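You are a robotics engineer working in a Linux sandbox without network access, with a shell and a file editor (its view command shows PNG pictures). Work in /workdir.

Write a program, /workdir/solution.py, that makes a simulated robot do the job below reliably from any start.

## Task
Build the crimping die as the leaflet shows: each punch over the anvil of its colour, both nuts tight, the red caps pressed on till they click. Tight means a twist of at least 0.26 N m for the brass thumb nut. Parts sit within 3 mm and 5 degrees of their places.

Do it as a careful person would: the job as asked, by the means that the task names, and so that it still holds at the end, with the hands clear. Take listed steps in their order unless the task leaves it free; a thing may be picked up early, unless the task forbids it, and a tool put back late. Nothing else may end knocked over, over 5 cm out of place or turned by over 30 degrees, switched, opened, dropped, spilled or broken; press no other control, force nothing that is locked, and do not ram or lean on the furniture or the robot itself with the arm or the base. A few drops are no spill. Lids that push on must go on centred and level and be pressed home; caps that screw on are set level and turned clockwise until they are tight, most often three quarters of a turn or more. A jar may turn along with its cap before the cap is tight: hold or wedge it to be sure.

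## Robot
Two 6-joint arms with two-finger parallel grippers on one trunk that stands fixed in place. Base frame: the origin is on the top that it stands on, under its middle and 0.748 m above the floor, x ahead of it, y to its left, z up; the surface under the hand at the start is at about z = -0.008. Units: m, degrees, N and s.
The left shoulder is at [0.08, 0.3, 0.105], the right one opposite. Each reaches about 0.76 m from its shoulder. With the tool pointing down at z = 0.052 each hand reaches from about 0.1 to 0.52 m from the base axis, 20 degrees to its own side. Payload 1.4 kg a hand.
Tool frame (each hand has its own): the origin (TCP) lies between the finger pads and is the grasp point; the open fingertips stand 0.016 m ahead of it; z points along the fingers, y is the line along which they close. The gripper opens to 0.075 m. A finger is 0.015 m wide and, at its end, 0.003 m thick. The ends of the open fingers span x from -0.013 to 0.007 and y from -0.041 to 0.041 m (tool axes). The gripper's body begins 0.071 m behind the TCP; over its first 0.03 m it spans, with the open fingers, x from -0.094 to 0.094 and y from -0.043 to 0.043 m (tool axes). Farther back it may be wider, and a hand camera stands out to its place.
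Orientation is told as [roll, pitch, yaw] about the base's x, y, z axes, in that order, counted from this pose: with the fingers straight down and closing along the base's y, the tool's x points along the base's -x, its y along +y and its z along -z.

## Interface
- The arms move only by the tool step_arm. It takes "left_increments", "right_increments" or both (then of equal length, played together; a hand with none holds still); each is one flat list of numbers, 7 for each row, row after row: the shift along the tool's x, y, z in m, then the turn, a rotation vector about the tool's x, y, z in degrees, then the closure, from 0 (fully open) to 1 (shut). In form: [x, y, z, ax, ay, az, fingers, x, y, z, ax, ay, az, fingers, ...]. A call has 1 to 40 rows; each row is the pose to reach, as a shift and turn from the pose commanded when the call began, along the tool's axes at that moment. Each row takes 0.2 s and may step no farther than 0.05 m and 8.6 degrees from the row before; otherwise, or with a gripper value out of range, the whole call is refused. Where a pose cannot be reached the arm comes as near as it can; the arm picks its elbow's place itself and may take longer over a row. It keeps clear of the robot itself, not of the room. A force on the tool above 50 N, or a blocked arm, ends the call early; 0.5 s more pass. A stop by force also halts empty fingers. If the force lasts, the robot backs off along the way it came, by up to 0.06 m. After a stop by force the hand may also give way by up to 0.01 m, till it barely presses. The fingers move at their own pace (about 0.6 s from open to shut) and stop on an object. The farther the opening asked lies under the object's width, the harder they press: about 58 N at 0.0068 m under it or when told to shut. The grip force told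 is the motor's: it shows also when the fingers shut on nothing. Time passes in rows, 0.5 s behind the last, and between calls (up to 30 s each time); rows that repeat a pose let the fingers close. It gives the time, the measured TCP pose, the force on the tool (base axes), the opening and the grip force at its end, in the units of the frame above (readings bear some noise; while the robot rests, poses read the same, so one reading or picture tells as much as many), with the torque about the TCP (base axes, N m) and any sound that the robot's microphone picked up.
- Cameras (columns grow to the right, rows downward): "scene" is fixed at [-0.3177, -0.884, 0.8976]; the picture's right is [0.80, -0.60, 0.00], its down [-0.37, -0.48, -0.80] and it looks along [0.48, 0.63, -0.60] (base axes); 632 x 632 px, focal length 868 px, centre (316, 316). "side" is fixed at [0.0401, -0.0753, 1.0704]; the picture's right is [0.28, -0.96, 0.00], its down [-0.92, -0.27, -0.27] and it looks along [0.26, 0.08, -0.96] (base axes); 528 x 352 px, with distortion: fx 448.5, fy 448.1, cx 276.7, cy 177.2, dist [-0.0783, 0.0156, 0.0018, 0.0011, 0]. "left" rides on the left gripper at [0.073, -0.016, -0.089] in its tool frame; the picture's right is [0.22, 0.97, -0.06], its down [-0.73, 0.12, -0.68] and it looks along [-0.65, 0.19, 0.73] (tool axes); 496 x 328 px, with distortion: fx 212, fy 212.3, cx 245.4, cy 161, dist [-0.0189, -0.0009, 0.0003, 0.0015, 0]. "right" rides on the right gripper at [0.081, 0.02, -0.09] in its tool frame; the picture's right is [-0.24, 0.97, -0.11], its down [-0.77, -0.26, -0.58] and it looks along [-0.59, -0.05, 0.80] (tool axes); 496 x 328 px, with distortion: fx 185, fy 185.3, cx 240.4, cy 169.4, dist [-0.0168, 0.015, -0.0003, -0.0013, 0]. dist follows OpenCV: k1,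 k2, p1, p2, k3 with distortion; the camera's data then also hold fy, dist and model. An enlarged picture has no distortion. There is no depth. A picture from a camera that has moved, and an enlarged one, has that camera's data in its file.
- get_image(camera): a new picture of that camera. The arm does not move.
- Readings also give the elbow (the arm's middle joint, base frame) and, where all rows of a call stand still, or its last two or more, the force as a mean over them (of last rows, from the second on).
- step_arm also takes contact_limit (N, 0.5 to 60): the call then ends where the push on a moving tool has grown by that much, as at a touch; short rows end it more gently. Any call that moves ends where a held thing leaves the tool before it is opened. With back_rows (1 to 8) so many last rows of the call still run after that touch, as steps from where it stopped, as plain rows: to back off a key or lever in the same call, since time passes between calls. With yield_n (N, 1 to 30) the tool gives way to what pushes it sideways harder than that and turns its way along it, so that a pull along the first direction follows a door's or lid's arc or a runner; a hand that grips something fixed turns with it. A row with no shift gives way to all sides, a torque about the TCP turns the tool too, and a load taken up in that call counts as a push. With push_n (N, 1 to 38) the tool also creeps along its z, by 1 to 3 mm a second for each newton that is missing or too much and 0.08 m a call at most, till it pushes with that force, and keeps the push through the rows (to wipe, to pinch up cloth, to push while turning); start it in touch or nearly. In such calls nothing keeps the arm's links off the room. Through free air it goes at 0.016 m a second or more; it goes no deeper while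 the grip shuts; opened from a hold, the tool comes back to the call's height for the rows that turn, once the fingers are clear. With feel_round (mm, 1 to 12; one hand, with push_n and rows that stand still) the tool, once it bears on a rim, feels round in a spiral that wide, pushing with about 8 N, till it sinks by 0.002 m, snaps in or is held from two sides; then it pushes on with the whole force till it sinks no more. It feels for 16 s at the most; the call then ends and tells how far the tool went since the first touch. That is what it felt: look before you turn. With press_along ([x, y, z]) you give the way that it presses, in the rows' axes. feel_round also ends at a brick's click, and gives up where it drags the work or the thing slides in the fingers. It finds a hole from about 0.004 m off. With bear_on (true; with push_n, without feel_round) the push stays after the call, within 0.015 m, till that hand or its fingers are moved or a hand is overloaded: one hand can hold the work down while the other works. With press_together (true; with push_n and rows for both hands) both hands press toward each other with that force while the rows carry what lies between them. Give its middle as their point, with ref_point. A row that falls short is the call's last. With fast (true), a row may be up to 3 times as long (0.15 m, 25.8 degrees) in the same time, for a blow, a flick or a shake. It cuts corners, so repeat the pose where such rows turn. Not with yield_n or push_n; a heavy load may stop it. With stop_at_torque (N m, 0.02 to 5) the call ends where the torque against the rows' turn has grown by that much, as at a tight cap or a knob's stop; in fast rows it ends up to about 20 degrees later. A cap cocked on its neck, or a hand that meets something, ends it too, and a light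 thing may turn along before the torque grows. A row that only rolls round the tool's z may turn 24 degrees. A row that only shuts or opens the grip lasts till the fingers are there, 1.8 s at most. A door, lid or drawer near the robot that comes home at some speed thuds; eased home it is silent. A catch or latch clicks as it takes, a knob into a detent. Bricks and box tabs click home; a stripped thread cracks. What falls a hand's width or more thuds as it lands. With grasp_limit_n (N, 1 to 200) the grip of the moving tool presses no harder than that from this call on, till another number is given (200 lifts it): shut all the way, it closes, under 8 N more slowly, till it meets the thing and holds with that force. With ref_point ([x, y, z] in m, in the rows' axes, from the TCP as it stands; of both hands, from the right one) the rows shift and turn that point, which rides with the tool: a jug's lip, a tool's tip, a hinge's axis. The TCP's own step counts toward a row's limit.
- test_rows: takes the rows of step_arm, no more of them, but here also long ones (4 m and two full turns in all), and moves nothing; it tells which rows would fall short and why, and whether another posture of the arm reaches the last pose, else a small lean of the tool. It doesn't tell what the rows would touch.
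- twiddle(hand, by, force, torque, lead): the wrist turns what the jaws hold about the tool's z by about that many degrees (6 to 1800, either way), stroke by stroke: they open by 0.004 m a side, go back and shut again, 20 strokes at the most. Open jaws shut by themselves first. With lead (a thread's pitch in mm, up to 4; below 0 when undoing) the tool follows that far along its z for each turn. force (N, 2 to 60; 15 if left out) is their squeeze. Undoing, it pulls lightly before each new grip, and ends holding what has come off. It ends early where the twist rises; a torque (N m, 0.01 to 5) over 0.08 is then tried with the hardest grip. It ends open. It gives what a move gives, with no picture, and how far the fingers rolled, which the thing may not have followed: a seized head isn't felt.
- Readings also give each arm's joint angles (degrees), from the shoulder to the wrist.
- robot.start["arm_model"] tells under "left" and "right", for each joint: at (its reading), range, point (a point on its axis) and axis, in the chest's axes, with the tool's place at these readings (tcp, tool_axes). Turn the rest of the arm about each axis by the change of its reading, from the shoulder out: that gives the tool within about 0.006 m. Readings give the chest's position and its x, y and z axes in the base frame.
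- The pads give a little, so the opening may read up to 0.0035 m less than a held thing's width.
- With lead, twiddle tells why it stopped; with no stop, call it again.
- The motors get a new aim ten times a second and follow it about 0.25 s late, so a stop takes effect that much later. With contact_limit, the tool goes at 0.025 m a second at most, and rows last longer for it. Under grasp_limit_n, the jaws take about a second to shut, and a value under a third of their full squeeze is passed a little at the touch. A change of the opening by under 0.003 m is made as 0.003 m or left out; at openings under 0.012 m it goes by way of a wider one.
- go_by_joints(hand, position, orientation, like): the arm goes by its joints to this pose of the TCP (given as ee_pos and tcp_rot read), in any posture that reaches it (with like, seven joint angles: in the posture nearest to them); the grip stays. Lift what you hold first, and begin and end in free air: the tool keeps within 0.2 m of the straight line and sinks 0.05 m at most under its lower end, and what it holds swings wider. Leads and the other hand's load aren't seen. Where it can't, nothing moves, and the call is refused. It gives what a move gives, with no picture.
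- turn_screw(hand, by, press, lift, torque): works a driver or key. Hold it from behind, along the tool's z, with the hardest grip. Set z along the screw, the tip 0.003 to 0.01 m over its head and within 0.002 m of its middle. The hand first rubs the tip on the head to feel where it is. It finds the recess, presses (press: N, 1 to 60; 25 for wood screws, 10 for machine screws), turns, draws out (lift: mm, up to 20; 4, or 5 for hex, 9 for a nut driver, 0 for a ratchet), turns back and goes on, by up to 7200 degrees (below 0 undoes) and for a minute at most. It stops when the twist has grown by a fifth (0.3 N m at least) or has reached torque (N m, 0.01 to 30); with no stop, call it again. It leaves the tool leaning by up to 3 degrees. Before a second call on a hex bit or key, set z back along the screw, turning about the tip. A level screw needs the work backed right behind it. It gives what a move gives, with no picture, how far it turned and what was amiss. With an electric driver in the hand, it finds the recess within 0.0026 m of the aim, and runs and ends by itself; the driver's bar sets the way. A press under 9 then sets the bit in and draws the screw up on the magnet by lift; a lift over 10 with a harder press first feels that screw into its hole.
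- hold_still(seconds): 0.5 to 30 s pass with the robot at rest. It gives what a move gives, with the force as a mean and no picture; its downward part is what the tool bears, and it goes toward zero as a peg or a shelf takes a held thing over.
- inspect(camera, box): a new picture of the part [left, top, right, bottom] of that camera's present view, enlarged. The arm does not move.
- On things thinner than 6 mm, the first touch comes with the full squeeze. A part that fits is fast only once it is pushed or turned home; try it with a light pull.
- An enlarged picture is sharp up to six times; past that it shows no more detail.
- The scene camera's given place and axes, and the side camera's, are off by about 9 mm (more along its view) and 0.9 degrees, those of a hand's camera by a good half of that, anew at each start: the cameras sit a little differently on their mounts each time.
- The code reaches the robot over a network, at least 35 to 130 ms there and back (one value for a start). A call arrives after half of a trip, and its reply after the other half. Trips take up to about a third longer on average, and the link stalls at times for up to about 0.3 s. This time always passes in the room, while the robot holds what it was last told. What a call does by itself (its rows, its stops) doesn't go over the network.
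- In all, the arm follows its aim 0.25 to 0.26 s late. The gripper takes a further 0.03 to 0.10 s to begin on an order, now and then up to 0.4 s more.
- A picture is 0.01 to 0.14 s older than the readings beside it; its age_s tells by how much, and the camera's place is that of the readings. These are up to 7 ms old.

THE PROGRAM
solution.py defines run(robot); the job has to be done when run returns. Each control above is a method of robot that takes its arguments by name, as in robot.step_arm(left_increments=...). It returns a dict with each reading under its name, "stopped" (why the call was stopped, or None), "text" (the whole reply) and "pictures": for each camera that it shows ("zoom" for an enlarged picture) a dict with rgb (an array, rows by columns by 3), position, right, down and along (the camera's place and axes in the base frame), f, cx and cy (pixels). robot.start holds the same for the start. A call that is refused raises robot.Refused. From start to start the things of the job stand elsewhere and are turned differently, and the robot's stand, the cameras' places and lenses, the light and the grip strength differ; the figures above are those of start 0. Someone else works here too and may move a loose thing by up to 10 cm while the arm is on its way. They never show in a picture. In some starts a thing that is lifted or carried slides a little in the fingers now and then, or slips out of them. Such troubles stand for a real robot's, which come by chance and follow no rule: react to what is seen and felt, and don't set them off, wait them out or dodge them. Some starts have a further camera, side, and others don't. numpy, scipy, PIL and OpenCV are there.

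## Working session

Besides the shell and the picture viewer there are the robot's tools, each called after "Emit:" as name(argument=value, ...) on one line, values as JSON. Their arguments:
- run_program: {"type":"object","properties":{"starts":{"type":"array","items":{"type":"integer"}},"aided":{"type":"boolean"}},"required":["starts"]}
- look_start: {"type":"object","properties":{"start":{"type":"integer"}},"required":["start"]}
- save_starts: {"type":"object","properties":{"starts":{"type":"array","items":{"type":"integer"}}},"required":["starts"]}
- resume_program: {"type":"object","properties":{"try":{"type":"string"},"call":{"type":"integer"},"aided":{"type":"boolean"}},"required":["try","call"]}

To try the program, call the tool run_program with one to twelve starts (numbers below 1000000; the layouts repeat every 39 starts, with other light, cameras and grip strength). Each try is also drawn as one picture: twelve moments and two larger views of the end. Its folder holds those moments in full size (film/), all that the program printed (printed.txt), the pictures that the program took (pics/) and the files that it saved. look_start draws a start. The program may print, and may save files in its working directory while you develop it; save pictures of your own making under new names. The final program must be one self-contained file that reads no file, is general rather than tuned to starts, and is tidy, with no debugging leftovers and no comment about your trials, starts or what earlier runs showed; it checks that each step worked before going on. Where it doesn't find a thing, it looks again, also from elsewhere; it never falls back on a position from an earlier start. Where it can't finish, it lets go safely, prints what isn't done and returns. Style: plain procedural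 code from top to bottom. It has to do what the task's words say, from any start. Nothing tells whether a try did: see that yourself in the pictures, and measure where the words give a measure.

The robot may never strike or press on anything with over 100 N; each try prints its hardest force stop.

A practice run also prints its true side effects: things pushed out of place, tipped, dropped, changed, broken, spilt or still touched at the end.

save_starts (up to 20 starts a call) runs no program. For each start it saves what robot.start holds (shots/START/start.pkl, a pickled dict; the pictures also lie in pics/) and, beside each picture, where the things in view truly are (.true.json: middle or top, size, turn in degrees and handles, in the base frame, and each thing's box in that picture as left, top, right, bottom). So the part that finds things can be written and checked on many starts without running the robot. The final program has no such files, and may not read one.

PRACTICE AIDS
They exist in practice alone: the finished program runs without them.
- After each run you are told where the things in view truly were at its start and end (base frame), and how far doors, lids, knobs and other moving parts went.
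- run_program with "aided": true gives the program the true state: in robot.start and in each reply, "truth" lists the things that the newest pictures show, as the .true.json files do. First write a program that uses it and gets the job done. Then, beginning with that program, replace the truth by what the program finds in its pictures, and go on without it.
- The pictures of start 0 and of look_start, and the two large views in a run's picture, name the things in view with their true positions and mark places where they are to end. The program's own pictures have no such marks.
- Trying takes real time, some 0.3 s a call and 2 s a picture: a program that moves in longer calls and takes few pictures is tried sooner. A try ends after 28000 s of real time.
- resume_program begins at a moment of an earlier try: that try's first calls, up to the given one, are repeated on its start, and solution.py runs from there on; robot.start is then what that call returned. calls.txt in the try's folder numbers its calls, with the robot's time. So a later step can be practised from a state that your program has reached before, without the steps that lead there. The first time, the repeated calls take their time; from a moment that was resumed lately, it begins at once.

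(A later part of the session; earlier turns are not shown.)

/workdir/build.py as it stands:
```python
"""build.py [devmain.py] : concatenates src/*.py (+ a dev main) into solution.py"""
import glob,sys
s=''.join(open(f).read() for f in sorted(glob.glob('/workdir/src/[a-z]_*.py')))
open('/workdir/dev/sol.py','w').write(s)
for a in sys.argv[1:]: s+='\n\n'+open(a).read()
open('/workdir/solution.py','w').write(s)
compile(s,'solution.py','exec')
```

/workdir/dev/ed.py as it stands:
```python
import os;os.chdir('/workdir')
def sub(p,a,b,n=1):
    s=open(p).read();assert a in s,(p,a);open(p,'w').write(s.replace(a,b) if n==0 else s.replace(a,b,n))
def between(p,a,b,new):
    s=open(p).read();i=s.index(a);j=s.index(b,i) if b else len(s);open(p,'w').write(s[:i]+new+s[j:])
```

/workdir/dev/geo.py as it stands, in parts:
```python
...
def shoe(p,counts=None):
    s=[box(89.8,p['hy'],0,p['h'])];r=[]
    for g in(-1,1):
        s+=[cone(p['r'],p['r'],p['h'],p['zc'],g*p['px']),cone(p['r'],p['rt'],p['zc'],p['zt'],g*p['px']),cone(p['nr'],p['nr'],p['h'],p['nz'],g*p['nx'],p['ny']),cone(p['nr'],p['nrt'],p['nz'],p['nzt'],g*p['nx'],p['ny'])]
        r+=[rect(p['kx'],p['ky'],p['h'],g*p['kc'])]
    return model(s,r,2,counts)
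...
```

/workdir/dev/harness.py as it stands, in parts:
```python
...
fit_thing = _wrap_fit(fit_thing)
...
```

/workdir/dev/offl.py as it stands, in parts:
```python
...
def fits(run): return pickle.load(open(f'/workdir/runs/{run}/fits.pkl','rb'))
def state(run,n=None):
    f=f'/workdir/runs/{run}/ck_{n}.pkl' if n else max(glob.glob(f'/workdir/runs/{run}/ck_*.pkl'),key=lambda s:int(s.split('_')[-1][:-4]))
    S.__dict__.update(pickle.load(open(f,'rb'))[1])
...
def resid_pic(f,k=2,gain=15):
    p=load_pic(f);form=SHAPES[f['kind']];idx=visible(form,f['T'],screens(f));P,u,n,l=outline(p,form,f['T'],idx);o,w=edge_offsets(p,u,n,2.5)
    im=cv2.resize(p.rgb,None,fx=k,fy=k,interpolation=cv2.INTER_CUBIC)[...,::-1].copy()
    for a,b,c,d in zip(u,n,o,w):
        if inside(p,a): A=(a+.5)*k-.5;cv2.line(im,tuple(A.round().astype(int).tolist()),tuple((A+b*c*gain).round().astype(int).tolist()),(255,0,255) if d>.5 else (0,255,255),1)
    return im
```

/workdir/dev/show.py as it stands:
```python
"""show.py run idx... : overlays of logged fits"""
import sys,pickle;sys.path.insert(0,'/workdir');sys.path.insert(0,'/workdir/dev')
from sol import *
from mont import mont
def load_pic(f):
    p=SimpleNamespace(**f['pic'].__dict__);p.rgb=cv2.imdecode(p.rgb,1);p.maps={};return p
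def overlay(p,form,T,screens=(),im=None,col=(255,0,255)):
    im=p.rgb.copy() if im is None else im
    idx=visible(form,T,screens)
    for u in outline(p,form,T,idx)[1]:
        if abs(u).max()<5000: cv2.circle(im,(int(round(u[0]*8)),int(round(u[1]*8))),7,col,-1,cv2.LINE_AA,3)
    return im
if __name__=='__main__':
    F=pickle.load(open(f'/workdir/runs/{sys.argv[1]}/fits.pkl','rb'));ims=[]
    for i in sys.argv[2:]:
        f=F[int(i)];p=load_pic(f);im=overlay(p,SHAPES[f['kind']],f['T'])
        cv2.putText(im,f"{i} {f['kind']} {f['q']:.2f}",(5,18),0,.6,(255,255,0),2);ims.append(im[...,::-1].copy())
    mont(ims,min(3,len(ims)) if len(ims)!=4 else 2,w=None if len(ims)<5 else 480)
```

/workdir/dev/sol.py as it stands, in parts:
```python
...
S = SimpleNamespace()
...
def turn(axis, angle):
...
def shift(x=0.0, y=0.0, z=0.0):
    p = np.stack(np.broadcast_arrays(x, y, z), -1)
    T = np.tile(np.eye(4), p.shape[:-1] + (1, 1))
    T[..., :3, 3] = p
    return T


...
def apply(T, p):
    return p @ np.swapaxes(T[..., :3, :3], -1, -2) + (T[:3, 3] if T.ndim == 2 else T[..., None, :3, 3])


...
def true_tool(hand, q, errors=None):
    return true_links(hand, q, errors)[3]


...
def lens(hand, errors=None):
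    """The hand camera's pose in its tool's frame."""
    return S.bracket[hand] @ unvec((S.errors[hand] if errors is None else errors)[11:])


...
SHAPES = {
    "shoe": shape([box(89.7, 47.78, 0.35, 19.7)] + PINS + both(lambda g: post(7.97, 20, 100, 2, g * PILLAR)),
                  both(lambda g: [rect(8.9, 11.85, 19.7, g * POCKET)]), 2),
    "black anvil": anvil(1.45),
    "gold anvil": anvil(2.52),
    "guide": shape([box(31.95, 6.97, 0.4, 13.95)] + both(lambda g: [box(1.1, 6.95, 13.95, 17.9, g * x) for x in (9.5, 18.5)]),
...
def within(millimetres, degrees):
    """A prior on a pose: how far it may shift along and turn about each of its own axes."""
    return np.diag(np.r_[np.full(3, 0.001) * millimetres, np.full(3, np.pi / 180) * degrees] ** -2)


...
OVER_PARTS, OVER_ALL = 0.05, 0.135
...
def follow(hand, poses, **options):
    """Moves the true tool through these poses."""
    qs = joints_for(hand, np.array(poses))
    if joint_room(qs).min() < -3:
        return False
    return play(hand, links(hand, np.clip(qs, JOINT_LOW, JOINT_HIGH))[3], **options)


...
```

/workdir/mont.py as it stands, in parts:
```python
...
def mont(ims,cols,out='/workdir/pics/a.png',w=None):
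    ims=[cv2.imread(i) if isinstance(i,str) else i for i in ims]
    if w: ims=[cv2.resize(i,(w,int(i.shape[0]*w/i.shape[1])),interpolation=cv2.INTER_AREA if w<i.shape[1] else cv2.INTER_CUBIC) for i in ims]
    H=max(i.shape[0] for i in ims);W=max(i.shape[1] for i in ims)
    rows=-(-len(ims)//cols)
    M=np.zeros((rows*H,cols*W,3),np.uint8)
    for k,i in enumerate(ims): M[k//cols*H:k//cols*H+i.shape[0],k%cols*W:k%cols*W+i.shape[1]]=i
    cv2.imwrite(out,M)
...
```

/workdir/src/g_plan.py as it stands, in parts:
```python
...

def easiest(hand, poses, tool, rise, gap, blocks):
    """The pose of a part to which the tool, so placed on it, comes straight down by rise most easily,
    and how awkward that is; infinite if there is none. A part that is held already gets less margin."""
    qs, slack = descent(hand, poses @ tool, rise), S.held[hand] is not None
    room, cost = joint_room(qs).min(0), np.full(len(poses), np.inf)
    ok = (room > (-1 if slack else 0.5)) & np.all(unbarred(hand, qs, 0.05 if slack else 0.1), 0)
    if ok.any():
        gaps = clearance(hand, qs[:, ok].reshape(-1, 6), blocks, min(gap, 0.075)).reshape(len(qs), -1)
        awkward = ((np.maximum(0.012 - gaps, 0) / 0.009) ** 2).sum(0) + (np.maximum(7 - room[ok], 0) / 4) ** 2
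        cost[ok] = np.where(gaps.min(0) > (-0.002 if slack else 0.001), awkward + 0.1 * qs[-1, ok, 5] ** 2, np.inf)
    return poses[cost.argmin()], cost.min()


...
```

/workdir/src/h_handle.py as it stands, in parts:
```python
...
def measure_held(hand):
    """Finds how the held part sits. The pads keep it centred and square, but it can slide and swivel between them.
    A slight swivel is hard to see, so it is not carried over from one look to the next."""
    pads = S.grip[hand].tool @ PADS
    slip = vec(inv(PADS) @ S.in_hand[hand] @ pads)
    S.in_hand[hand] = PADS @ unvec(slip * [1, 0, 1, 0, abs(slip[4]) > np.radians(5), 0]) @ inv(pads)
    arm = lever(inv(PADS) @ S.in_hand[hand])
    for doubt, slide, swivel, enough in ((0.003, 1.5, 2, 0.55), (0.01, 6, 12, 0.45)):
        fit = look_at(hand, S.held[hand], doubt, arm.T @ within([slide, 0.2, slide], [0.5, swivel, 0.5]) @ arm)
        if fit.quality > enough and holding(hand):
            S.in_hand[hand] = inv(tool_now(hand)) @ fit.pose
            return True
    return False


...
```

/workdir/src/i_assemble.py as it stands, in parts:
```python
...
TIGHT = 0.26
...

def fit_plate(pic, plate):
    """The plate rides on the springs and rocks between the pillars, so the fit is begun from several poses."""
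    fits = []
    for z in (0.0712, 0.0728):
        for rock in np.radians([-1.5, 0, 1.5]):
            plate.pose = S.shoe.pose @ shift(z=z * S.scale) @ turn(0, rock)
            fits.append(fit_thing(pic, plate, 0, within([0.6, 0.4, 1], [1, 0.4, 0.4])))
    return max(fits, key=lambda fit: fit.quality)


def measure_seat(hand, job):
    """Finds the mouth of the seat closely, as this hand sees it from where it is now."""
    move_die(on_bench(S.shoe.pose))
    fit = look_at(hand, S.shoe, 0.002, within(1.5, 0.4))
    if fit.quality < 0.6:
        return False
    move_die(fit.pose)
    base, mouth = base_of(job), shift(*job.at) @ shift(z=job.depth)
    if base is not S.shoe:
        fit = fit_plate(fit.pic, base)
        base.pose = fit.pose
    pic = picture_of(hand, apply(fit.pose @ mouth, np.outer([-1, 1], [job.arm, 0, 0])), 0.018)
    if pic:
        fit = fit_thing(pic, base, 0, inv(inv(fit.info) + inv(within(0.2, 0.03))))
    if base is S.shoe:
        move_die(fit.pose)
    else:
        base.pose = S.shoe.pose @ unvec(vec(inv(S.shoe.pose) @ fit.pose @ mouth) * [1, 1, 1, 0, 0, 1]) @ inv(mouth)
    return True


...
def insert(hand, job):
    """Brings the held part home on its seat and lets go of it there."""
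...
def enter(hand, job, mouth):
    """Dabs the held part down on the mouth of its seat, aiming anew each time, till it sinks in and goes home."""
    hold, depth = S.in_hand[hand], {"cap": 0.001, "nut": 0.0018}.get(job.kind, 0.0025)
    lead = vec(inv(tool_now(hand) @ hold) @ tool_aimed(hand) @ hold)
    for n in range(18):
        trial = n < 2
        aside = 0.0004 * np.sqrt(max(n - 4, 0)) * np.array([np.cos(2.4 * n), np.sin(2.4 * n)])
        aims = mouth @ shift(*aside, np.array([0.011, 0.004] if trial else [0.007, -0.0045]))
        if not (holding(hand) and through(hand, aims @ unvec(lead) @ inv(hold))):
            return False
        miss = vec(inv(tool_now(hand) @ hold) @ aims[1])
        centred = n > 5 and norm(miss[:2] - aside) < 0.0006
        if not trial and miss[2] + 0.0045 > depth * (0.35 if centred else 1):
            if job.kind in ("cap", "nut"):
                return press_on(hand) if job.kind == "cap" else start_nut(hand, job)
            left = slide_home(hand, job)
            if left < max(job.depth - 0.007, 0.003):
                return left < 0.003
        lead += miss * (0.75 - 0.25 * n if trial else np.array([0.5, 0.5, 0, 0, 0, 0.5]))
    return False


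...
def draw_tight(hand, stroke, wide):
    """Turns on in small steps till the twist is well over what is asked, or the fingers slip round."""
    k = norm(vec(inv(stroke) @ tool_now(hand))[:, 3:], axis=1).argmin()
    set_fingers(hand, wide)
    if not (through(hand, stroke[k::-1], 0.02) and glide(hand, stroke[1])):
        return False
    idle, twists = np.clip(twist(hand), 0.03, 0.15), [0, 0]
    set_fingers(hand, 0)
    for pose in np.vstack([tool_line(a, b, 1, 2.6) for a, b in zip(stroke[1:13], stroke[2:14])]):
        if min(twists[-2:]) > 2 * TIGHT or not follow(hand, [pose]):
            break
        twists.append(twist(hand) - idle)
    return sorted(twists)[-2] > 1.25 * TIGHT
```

```bash
cd /workdir; L() { awk -v a=$2 -v b=$3 '$1>=a && $1<=b' runs/053_start$1/log.txt | sed -E 's/ +/ /g' | cut -c1-140; }; L 25 842 1000 | grep -E "JOB|shoe q|die shoe"; L 4 842 925 | grep -E "JOB|cap"; cat > dev/v.py <<'E'
from offl import *
ims=[]
for a in sys.argv[1:]:
    run,n=a.split(':'); f=fits(run)[int(n)]; ims.append(resid_pic(f,1,4)[...,::-1])
mont(ims,len(ims) if len(ims)<4 else 2,w=520)
E
cd dev; cat ../mont.py | head -20
```

```text
855 fit#138 shoe q 0.00 shown 0.00 [ 0. -0. 0. -0. -0. -0.]
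876 die shoe(317,-103,-90)
878 fit#139 shoe q 0.00 shown 0.00 [ 0. 0. 0. 0. -0. -0.]
913 die shoe(317,-103,-90)
915 fit#140 shoe q 0.00 shown 0.00 [ 0. 0. 0. -0. 0. 0.]
950 die shoe(317,-103,-90)
952 fit#141 shoe q 0.00 shown 0.00 [-0. 0. -0. 0. 0. 0.]
959 die shoe(318,-101,-90)
996 JOB cap(298,152,122) right cost 2.2 width 24.4 lean 10 [ 53. 53. 55. 70. 12. -113.]
842 fit#129 cap q 0.89 shown 1.00 [-0.05 -0.24 1.34 0.17 0.14 1.85]
848 fit#130 cap held q 0.47 shown 0.74 [ 0.15 0.04 0.96 -0.1 -0.53 -0.02]
849 fit#131 cap held q 0.51 shown 0.74 [ 0.05 -0.05 0.98 -0.32 -0.36 0.01]
853 fit#133 cap held q 0.37 shown 0.67 [ 0.13 0.13 0.02 0.19 -0.44 0.01]
854 fit#134 cap held q 0.51 shown 0.66 [ 0.23 0.3 -0.24 0.02 -0.37 -0.01]
856 fit#135 cap held q 0.37 shown 0.66 [ 0.12 -0.11 0.11 -0.41 -0.55 -0.01]
857 fit#136 cap held q 0.39 shown 0.66 [ 0.07 0.97 -0.88 -0.18 -0.29 -0. ]
860 fit#138 cap held q 0.34 shown 0.66 [-0.01 1.01 -0.89 -0.37 -0.42 -0. ]
861 fit#139 cap held q 0.48 shown 0.66 [ 0.22 0.05 -0.01 0.09 -0.43 -0.02]
863 fit#140 cap held q 0.43 shown 0.68 [ 0.19 0.09 -0.01 -0.12 -0.74 -0.01]
864 fit#141 cap held q 0.40 shown 0.67 [ 0.12 0.79 -0.67 -0.07 -0.38 -0.01]
867 fit#143 cap held q 0.31 shown 0.63 [-0.05 1.05 -0.71 0.1 -0.42 -0. ]
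868 fit#144 cap held q 0.43 shown 0.63 [ 0.02 1.69 -1.31 0.14 -0.47 0. ]
871 fit#146 cap held q 0.29 shown 0.63 [-0.05 0.86 -0.49 0.13 -0.45 0.01]
872 fit#147 cap held q 0.44 shown 0.63 [ 0.02 1.71 -1.33 0.14 -0.49 0.01]
875 fit#149 cap held q 0.31 shown 0.63 [-0.06 0.85 -0.45 0.07 -0.48 0.01]
876 fit#150 cap held q 0.44 shown 0.63 [ 0.01 1.56 -1.16 0.18 -0.49 0.01]
879 fit#152 cap held q 0.29 shown 0.63 [-0.07 0.86 -0.45 0.13 -0.45 0. ]
880 fit#153 cap held q 0.46 shown 0.63 [-0.01 1.54 -1.1 0.26 -0.54 0.01]
882 fit#154 cap held q 0.33 shown 0.63 [-0. -0.26 0.29 0.13 -0.43 0.02]
883 fit#155 cap held q 0.43 shown 0.63 [ 0.06 0.08 -0.05 0.14 -0.47 0.01]
892 fit#156 cap held q 0.49 shown 0.74 [ 0.2 -1.55 1.36 -0.26 -1.16 0.03]
893 fit#157 cap held q 0.53 shown 0.74 [ 0.19 -1.28 1.15 0.34 -0.59 -0.03]
899 SEARCH cap(160,170,-15)
923 FOUND ['cap(159,171,157) 0.87'] missing []
925 JOB cap(159,171,157) right cost 1.7 width 24.8 lean 14 [78. 47. 63. 56. 1. 6.]
import sys,cv2,numpy as np
def mont(ims,cols,out='/workdir/pics/a.png',w=None):
    ims=[cv2.imread(i) if isinstance(i,str) else i for i in ims]
    if w: ims=[cv2.resize(i,(w,int(i.shape[0]*w/i.shape[1])),interpolation=cv2.INTER_AREA if w<i.shape[1] else cv2.INTER_CUBIC) for i in ims]
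    H=max(i.shape[0] for i in ims);W=max(i.shape[1] for i in ims)
    rows=-(-len(ims)//cols)
    M=np.zeros((rows*H,cols*W,3),np.uint8)
    for k,i in enumerate(ims): M[k//cols*H:k//cols*H+i.shape[0],k%cols*W:k%cols*W+i.shape[1]]=i
    cv2.imwrite(out,M)
if __name__=='__main__':
    mont(sys.argv[3:],int(sys.argv[1]),w=int(sys.argv[2]) or None)
```

```bash
cd /workdir/dev; sed -i 's/\[...,::-1\])$/)/' v.py; python3 v.py 053_start25:138 053_start4:130 053_start4:135; sed -n '1,/^def within/p' ../src/c_vision.py; sed -n '/^def postures_seeing/,/^def sight_mark/p' ../src/e_calibrate.py
```

```text
# ---------------------------------------------------------------- pictures and edge fitting

def camera_pose(data):
    T = shift(*data["position"])
    T[:3, :3] = Rotation.from_matrix(np.array([data["right"], data["down"], data["along"]]).T).as_matrix()
    return T


def take_picture(hand, window):
    """An undistorted picture of a window of the hand camera, with the arm's readings."""
    data = S.robot.inspect(camera=hand, box=[int(round(v)) for v in window])["pictures"]["zoom"]
    return SimpleNamespace(hand=hand, q=joints_now(hand), gap=opening(hand), rgb=data["rgb"], f=data["f"],
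                           centre=np.array([data["cx"], data["cy"]]) - 0.5,
                           size=np.array(data["rgb"].shape[1::-1]), maps={})


def picture_of(hand, points, margin):
    """A picture just wide enough for these points and a margin, or None if they are out of view."""
    data = S.cameras[hand]
    size = np.array(data["rgb"].shape[1::-1])
    P = apply(inv(tool_now(hand) @ lens(hand)), points)
    depth = np.maximum(P[:, 2:], 0.02)
    u, pad = P[:, :2] / depth * data["f"] + [data["cx"], data["cy"]], margin / depth * data["f"]
    low, high = np.maximum((u - pad).min(0), 0), np.minimum((u + pad).max(0), size)
    if (high - low < 12).any():
        return None
    half = size * np.clip(((high - low) / size).max(), 1 / 6, 1) / 2
    middle = np.clip((low + high) / 2, half, size - half)
    return take_picture(hand, np.r_[middle - half, middle + half])


def eye(pic):
    return true_tool(pic.hand, pic.q) @ lens(pic.hand)


def project(pic, P):
    return P[..., :2] / np.maximum(P[..., 2:], 1e-3) * pic.f + pic.centre


def on_plane(pic, u, z):
    """Where the rays of pixels u meet the level plane at height z."""
    C = eye(pic)
    rays = np.concatenate([(u - pic.centre) / pic.f, np.ones_like(u[..., :1])], -1) @ C[:3, :3].T
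    return C[:3, 3] + rays * ((z - C[2, 3]) / np.minimum(rays[..., 2:], -1e-3))


def inside(pic, u, border=3):
    return ((u > border) & (u < pic.size - 1 - border)).all(-1)


def sample(image, u):
    u = u.astype(np.float32)
    return cv2.remap(image, u[..., 0], u[..., 1], cv2.INTER_LINEAR, borderMode=cv2.BORDER_REPLICATE)


def log_image(pic):
    if "log" not in pic.maps:
        pic.maps["log"] = np.log(cv2.GaussianBlur(pic.rgb.astype(np.float32), (0, 0), 0.7) + 40)
    return pic.maps["log"]


def edge_maps(pic, level):
    """How clearly an edge of each of twelve directions runs through each pixel."""
    if level not in pic.maps:
        image = log_image(pic)
        for _ in range(level):
            image = cv2.pyrDown(image)
        gx, gy = cv2.Sobel(image, -1, 1, 0) / 8, cv2.Sobel(image, -1, 0, 1) / 8
        xx, xy, yy = (gx * gx).sum(2), (gx * gy).sum(2), (gy * gy).sum(2)
        angles = np.arange(12, dtype=np.float32) * np.float32(np.pi / 12)
        g = [np.sqrt(abs(xx * c * c + 2 * xy * c * s + yy * s * s)) for c, s in zip(np.cos(angles), np.sin(angles))]
        maps = [np.maximum(g[i] - 1.5 * g[i - 6] - 0.004, 0) / (g[i] + 0.04) for i in range(12)]
        pic.maps[level] = np.array([np.pad(cv2.GaussianBlur(m, (0, 0), 0.6), 1) * 255 for m in maps], np.uint8)
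    return pic.maps[level]


def hidden(hulls, viewpoint, points, grow):
    """Which points lie behind or in any of the convex hulls."""
    result = np.zeros(len(points), bool)
    for hull in hulls:
        rate = (points - viewpoint) @ hull[:, :3].T
        entering = rate < 0
        t = (hull[:, 3] + grow - hull[:, :3] @ viewpoint) / np.where(entering, rate - 1e-12, rate + 1e-12)
        result |= np.where(entering, t, 0).max(1, initial=0) < np.where(entering, 1, t).min(1, initial=1)
    return result


def edge_points(form, T, idx):
    p = form.points[idx]
    if form.wire.any():
        p = p + form.wire[idx, None] * unit(np.cross(form.steps[idx], p - inv(T)[:3, 3]))
    return p


def visible(form, T, screens=()):
    """The edge samples that show, for a shape at T in the camera's frame."""
    viewpoint = inv(T)[:3, 3]
    v = unit(viewpoint - form.points)
    a, b = (v * form.n1).sum(1), (v * form.n2).sum(1)
    idx = np.flatnonzero(np.where(form.sharp, np.maximum(a, b) > 0.03, a * b < 0))
    idx = idx[~hidden(form.hulls, viewpoint, edge_points(form, T, idx), -1e-4)]
    for other, place, grow in screens:
        idx = idx[~hidden(other.hulls, inv(place)[:3, 3], apply(inv(place) @ T, edge_points(form, T, idx)), grow)]
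    return idx


def finger_screen(pic, grow=0.0008):
    return fingers(round(pic.gap * 2000) / 2), inv(lens(pic.hand)), grow


def outline(pic, form, T, idx):
    """Edge samples in space and in the picture, with their normals and lengths there."""
    P = apply(T, edge_points(form, T, idx))
    u = project(pic, P)
    along = project(pic, P + form.steps[idx] @ T[:3, :3].T) - u
    return P, u, unit(along)[:, ::-1] * [1, -1], norm(along, axis=1)


def slide_search(pic, form, T, reach, level, screens=()):
    """Slides the shape over the picture by up to reach pixels; gives the best score and pose."""
    maps, k = edge_maps(pic, level), 2 ** level
    steps = np.arange(-int(reach / k + 1), int(reach / k + 1) + 1)
    idx = visible(form, T, screens)
    if len(idx) < 12:
        return 0.0, T
    P, u, normal, length = outline(pic, form, T, idx[::len(idx) // 250 + 1])
    weight = length * P[:, 2] ** 2 / norm(P, axis=1)
    direction = np.round(np.arctan2(normal[:, 1], normal[:, 0]) * 12 / np.pi).astype(int) % 12
    cell = np.round(u / k).astype(int) + 1
    x = np.clip(cell[:, :1] + steps, 0, maps.shape[2] - 1)
    y = np.clip(cell[:, 1:] + steps, 0, maps.shape[1] - 1)
    scores = np.tensordot((weight / weight.sum() / 255).astype(np.float32),
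                          maps[direction[:, None, None], y[:, :, None], x[:, None, :]], 1)
    row, column = np.unravel_index(scores.argmax(), scores.shape)
    middle = P.mean(0)
    moved = middle + np.array([steps[column], steps[row], 0]) * k / pic.f * middle[2]
    return float(scores[row, column]), unvec(np.r_[0, 0, 0, np.cross(unit(middle), unit(moved))]) @ T


def edge_offsets(pic, u, normal, reach):
    """How far along each normal the likeliest edge lies, and how much it counts."""
    s = np.arange(-np.ceil(reach) - 2, np.ceil(reach) + 3)
    profile = sample(log_image(pic), u[:, None] + normal[:, None] * s[:, None])
    slope = norm(np.exp(profile[:, 2:]) - np.exp(profile[:, :-2]), axis=2)
    a, b, c = slope[:, :-2], slope[:, 1:-1], slope[:, 2:]
    contrast = norm(profile[:, 3:-1] - profile[:, 1:-3], axis=2) / 2 * ((b >= a) & (b > c))
    best = np.arange(len(u)), (contrast / (contrast + 0.08) * np.exp(-(s[2:-2] / reach) ** 2)).argmax(1)
    offset = s[2:-2][best[1]] + np.clip((a - c)[best] / np.minimum(2 * (a - 2 * b + c)[best], -1e-6), -0.5, 0.5)
    weight = contrast[best] ** 2 / (contrast[best] ** 2 + 0.025 ** 2)
    return offset, weight * inside(pic, u + normal * offset[:, None])


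def within(millimetres, degrees):
def postures_seeing(hand, point, near, far, count=6000):
    """Random postures whose camera has the point well in view, clear of the fingers."""
    qs = S.random.uniform(JOINT_LOW + 0.05, JOINT_HIGH - 0.05, (count, 6))
    toward = point[:2] - foot(hand)[:2, 3]
    qs[:, 0] = np.arctan2(toward[1], toward[0]) + S.random.uniform(-1.2, 1.2, count)
    qs[:, 1], qs[:, 4] = S.random.uniform(-0.6, 1.2, count), qs[:, 4] * 0.55
    qs[:, 3] = S.random.uniform(0.2, 1.5, count)
    qs[:, 2] = np.pi - qs[:, 1] - qs[:, 3] - S.random.uniform(-0.2, 1.0, count)
    C = true_tool(hand, qs) @ lens(hand)
    x, y, z = (inv(C) @ np.r_[point, 1]).T[:3]
    good = (z > near) & (z < far) & (abs(x) < 0.6 * z) & (y < -0.05 * z) & (y > -0.5 * z)
    return qs[good & (joint_room(qs) > 3) & (C[:, 2, 3] - point[2] > 0.4 * z)]


def go_to_see(hand, point, qs):
    """Takes the first of these postures that is free and has the point in plain view."""
    if not (len(qs) and park(OTHER[hand])):
        return False
    sight_lines = np.linspace((true_tool(hand, qs) @ lens(hand))[:, :3, 3], point, 20, axis=1)[:, :-4]
    qs = qs[np.argsort(distance_to(obstacles(hand, S.things), sight_lines, np.zeros(16)) < 0.01, kind="stable")][:150]
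    blocks = obstacles(hand) + [upright_block(0, 0, 2, 2, OVER_ALL - 0.025)]
    return any(travel(hand, q) for q in qs[clearance(hand, qs, blocks, opening(hand), load_of(hand)) > 0.015][:10])


def fit_mark(pic, kind, pose, doubt):
    """Fits a large part in one picture from a rough pose, whatever the arm's errors."""
    form, screens, pic = SHAPES[kind], [finger_screen(pic, 0.003)], SimpleNamespace(**{**vars(pic), "maps": {}})
    starts = inv(eye(pic)) @ pose @ turn(2, np.radians([-8, -4, 0, 4, 8])) @ scaled(S.scale)
    T = max((slide_search(pic, form, T, doubt * pic.f / max(T[2, 3], 0.1), 2, screens) for T in starts), key=lambda r: r[0])[1]
    fit = fit_edges(pic, form, fit_edges(pic, form, T, 14, screens, within(10, 0.6)).T, 6, screens)
    fit.pose, fit.pic, pic.maps = eye(pic) @ fit.T @ scaled(1 / S.scale), pic, {}
    fit.good = fit.quality > 0.6 and fit.shown > 0.5
    return fit


def sight_mark(hand, rolls):
```

View /workdir/pics/a.png

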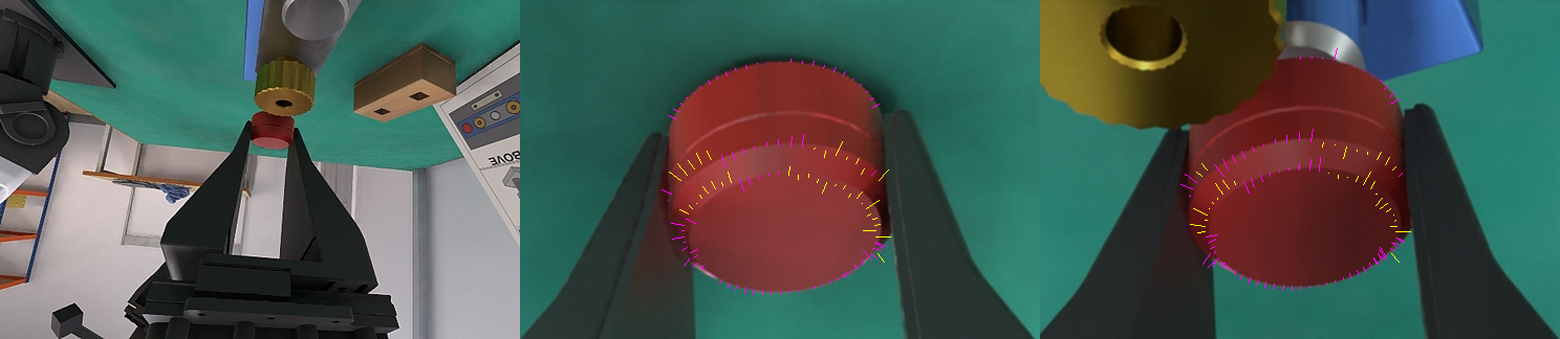

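```bash
cd /workdir; python3 - <<'E'
import sys; sys.path.insert(0,'dev')
from ed import *
between('src/i_assemble.py','def fit_plate(','def measure_seat(','''def fit_plate(pic, plate):
    """The plate rides on the springs and rocks between the pillars, so the fit is begun from several poses."""
    fits = []
    for rock in np.radians([-1.5, 0, 1.5]):
        plate.pose = S.shoe.pose @ shift(z=0.07165 * S.scale) @ turn(0, rock)
        fits.append(fit_thing(pic, plate, 0, within([0.6, 0.4, 0.15], [1, 0.1, 0.4])))
    return max(fits, key=lambda fit: fit.quality)


''')
sub('src/i_assemble.py','inv(within(0.2, 0.03))','inv(within([0.2, 0.2, 0.05], 0.03))')
sub('src/i_assemble.py','"nut": 0.0018}','"nut": 0.0016}')
sub('src/i_assemble.py','''        if min(twists[-2:]) > 2 * TIGHT or not follow(hand, [pose]):
''','''        slipped = sorted(twists)[-2] > max(1.25 * TIGHT, 2 * twists[-1])
        if slipped or min(twists[-2:]) > 2 * TIGHT or not follow(hand, [pose]):
''')
sub('src/h_handle.py','((0.003, 1.5, 2, 0.55), (0.01, 6, 12, 0.45))','((0.003, 1.5, 2, 0.55), (0.01, 6, 12, 0.5), (0.002, 0.5, 1, 0.28))')
sub('src/g_plan.py','def easiest(','''def sees_shoe(hand, qs):
    """Whether a corner of the shoe lies well within the camera's view, for each of these postures."""
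    data = S.cameras[hand]
    P = apply(inv(true_tool(hand, qs) @ lens(hand)) @ S.shoe.pose, SHAPES["shoe"].corners[0][4:] * S.scale)
    return (abs(P[..., :2]) * data["f"] < 0.8 * P[..., 2:] * [data["cx"], data["cy"]]).all(-1).any(-1)


def easiest(''')
sub('src/g_plan.py','''    if ok.any():
        gaps''','''    ok &= (poses[:, 2, 3] < OVER_PARTS) | sees_shoe(hand, qs[0])
    if ok.any():
        gaps''')
E
python3 build.py dev/harness.py; grep -n -A8 "^def fit_plate" src/i_assemble.py | tail -4; cat > dev/ss.py <<'E'
from offl import *
R=[];Q={}
for d in sorted(sum([glob.glob(f'/workdir/runs/{a}*') for a in sys.argv[1:]],[])):
    run=d.split('/')[-1];state(run);F=fits(run)
    for i,f in enumerate(F):
        if f['held']: Q.setdefault(f['kind'],[]).append(f['q'])
        if f['kind']=='shoe' and F[i-1]['held']:
            data=S.cameras[f['pic'].hand];P=apply(f['T'],SHAPES['shoe'].corners[0][4:])
            m=(abs(P[:,:2])*data['f']/P[:,2:]/[data['cx'],data['cy']]).max(1).min()
            R.append((round(m,2),run[4:],F[i-1]['kind'],round(f['q'],2)))
print(len(R),[tuple(map(str,r)) for r in sorted(R)[-10:]])
for k,v in Q.items(): print(k,np.percentile(v,[0,5,25,50]))
E
cd dev; python3 ss.py 039 041 053
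```

```text
66-        fits.append(fit_thing(pic, plate, 0, within([0.6, 0.4, 0.15], [1, 0.1, 0.4])))
67-    return max(fits, key=lambda fit: fit.quality)
68-
69-
570 [('0.56', 'start19', 'collar', '0.87'), ('0.56', 'start19', 'collar', '0.9'), ('0.56', 'start21', 'spring', '0.95'), ('0.58', 'start21', 'spring', '0.94'), ('0.62', 'start19', 'cap', '0.99'), ('0.62', 'start20', 'cap', '0.96'), ('0.63', 'start19', 'cap', '0.99'), ('0.63', 'start20', 'cap', '0.89'), ('0.67', 'start24', 'cap', '0.99'), ('0.67', 'start24', 'cap', '0.99')]
black anvil [0.71 0.75 0.84 0.88]
gold anvil [0.78 0.83 0.89 0.93]
guide [0.61 0.66 0.72 0.77]
collar [0.61 0.69 0.87 0.9 ]
spring [0.54 0.68 0.74 0.77]
plate [0.76 0.77 0.82 0.85]
black punch [0.67 0.77 0.82 0.86]
gold punch [0.74 0.78 0.8  0.84]
bridge [0.64 0.73 0.77 0.82]
nut [0.61 0.63 0.66 0.69]
cap [0.29 0.37 0.87 0.91]
```

```bash
cd /workdir/dev; sed -i 's#/P\[:,2:\]/#/np.maximum(P[:,2:],1e-3)/#' ss.py; python3 ss.py 039 041 053 | head -1
```

```text
570 [('0.56', 'start19', 'collar', '0.9'), ('0.56', 'start21', 'spring', '0.95'), ('0.58', 'start21', 'spring', '0.94'), ('0.62', 'start19', 'cap', '0.99'), ('0.62', 'start20', 'cap', '0.96'), ('0.63', 'start19', 'cap', '0.99'), ('0.63', 'start20', 'cap', '0.89'), ('0.67', 'start24', 'cap', '0.99'), ('0.67', 'start24', 'cap', '0.99'), ('0.92', 'start25', 'cap', '0.0')]
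```

```bash
cd /workdir; sed -i 's/data\["f"\] < 0.8 \* P/data["f"] < 0.75 * P/' src/g_plan.py; python3 build.py dev/harness.py; cd dev; sed -n 1,40p dry.py | head -50; timeout 550 python3 dry.py 2>&1 | tail -30 | cut -c1-160
```

```text
import sys,time,json;sys.path[:0]=['/workdir/dev']
from offl import *
import sol
sol.admitted=lambda *a:True
NAMES={'die shoe':'shoe','white terminal guide':'guide','stop collar':'collar','green die spring':'spring','blue punch plate':'plate','clamp bridge':'bridge','brass thumb nut':'nut','red pillar cap':'cap','wooden punch block':'block'}
def layout(n):
    st=pickle.load(open(f'/workdir/shots/{n}/start.pkl','rb'));begin(SimpleNamespace(start=st));T={}
    for f in glob.glob(f'/workdir/shots/{n}/pics/*.true.json'):
        for t in json.load(open(f))['things']: T[t['name'],tuple(t.get('centre',()))]=t
    S.things=[S.shoe];S.room=[]
    for (name,c),t in T.items():
        k=NAMES.get(name,name)
        if k=='leaflet':
            half=max(t['size'][:2])/2;yaw=np.radians((t['yaw']+180)%180-90);pose=flat(*c[:2],yaw)@shift(-.8*half*.588)
            S.room=[(pose @ turn(1, np.radians(-54)) @ shift(0.8 * half, 0, -0.1), np.array([.8*half,half+.008,.1]), 0.0),(pose @ shift(0.66), np.array([0.5, 2, 2]), 0.0)];LP=pose
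        if k not in SHAPES: continue
        pose=flat(*c[:2],np.radians(t['yaw']))
        if t['tilt']>5 and k!='block': print('TILT',n,k,t['tilt'])
        if k=='shoe': S.shoe.pose=pose;S.scale=t['size'][2]/.1
        else:
            rest=rests_of('block')[2] if k=='block' and c[2]>.025 else np.eye(4)
            S.things.append(SimpleNamespace(kind=k,rest=rest,pose=pose@rest))
    sp=np.mgrid[0.1:0.55:0.02, -0.55:0.56:0.02, 0:1].reshape(3, -1).T
    S.spots=sp[distance_to(S.room+robot_blocks(),sp[:,None],np.zeros(1),.06)>.04];S.steps=leaflet_steps()
    for h in SIDE: S.aim[h]=links(h,folded(SIDE[h]*PARKED))[3]
def go(hand,q,out,what):
    S.aim[OTHER[hand]]=links(OTHER[hand],folded(-SIDE[hand]*PARKED))[3]
    w=find_way(hand,joints_aimed(hand),q,.04,OVER_ALL)
    if w is None: out.append(what+(' LOW' if find_way(hand,joints_aimed(hand),q,.04,OVER_PARTS) is not None else ' NOWAY'))
    else: rows.append(len(w))
    S.aim[hand]=links(hand,q)[3]
if __name__=='__main__':
  for n in sys.argv[1:]:
    layout(n);out=[];t0=time.time();rows=[]
    for job in S.steps:
        for _ in range(2):
            loose=[t for t in loose_things() if t.kind==job.kind]
            if not loose:
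                out.append('('+job.kind+' unseen)');t=SimpleNamespace(kind=job.kind,rest=np.eye(4));S.things.append(t);break
            direct=min(filter(None,[plan_seating(t,t.pose,job) for t in loose]),key=lambda p:p.cost,default=None)
```

```bash
cd /workdir/dev; (timeout 560 python3 dry.py $(seq 0 13) > /tmp/d1 2>&1 &  timeout 560 python3 dry.py $(seq 14 26) > /tmp/d2 2>&1; wait); cat /tmp/d1 /tmp/d2 | cut -c1-150
```

```text
0 8s rows 16 
1 6s rows 15 via bridge c1
2 5s rows 14 
3 6s rows 16 
4 5s rows 13 
5 5s rows 15 (guide unseen)
6 5s rows 16 
7 5s rows 15 via bridge c2, (nut unseen)
8 6s rows 14 
9 5s rows 16 
10 4s rows 13 
11 5s rows 16 
12 6s rows 15 
13 6s rows 15 
14 5s rows 15 
15 5s rows 15 
16 7s rows 16 
17 7s rows 25 via gold anvil c4
18 5s rows 16 
19 5s rows 15 via bridge c2
20 4s rows 16 (black punch unseen)
21 5s rows 13 
22 6s rows 14 
23 5s rows 15 
24 5s rows 16 
25 5s rows 14 
26 5s rows 16 
```

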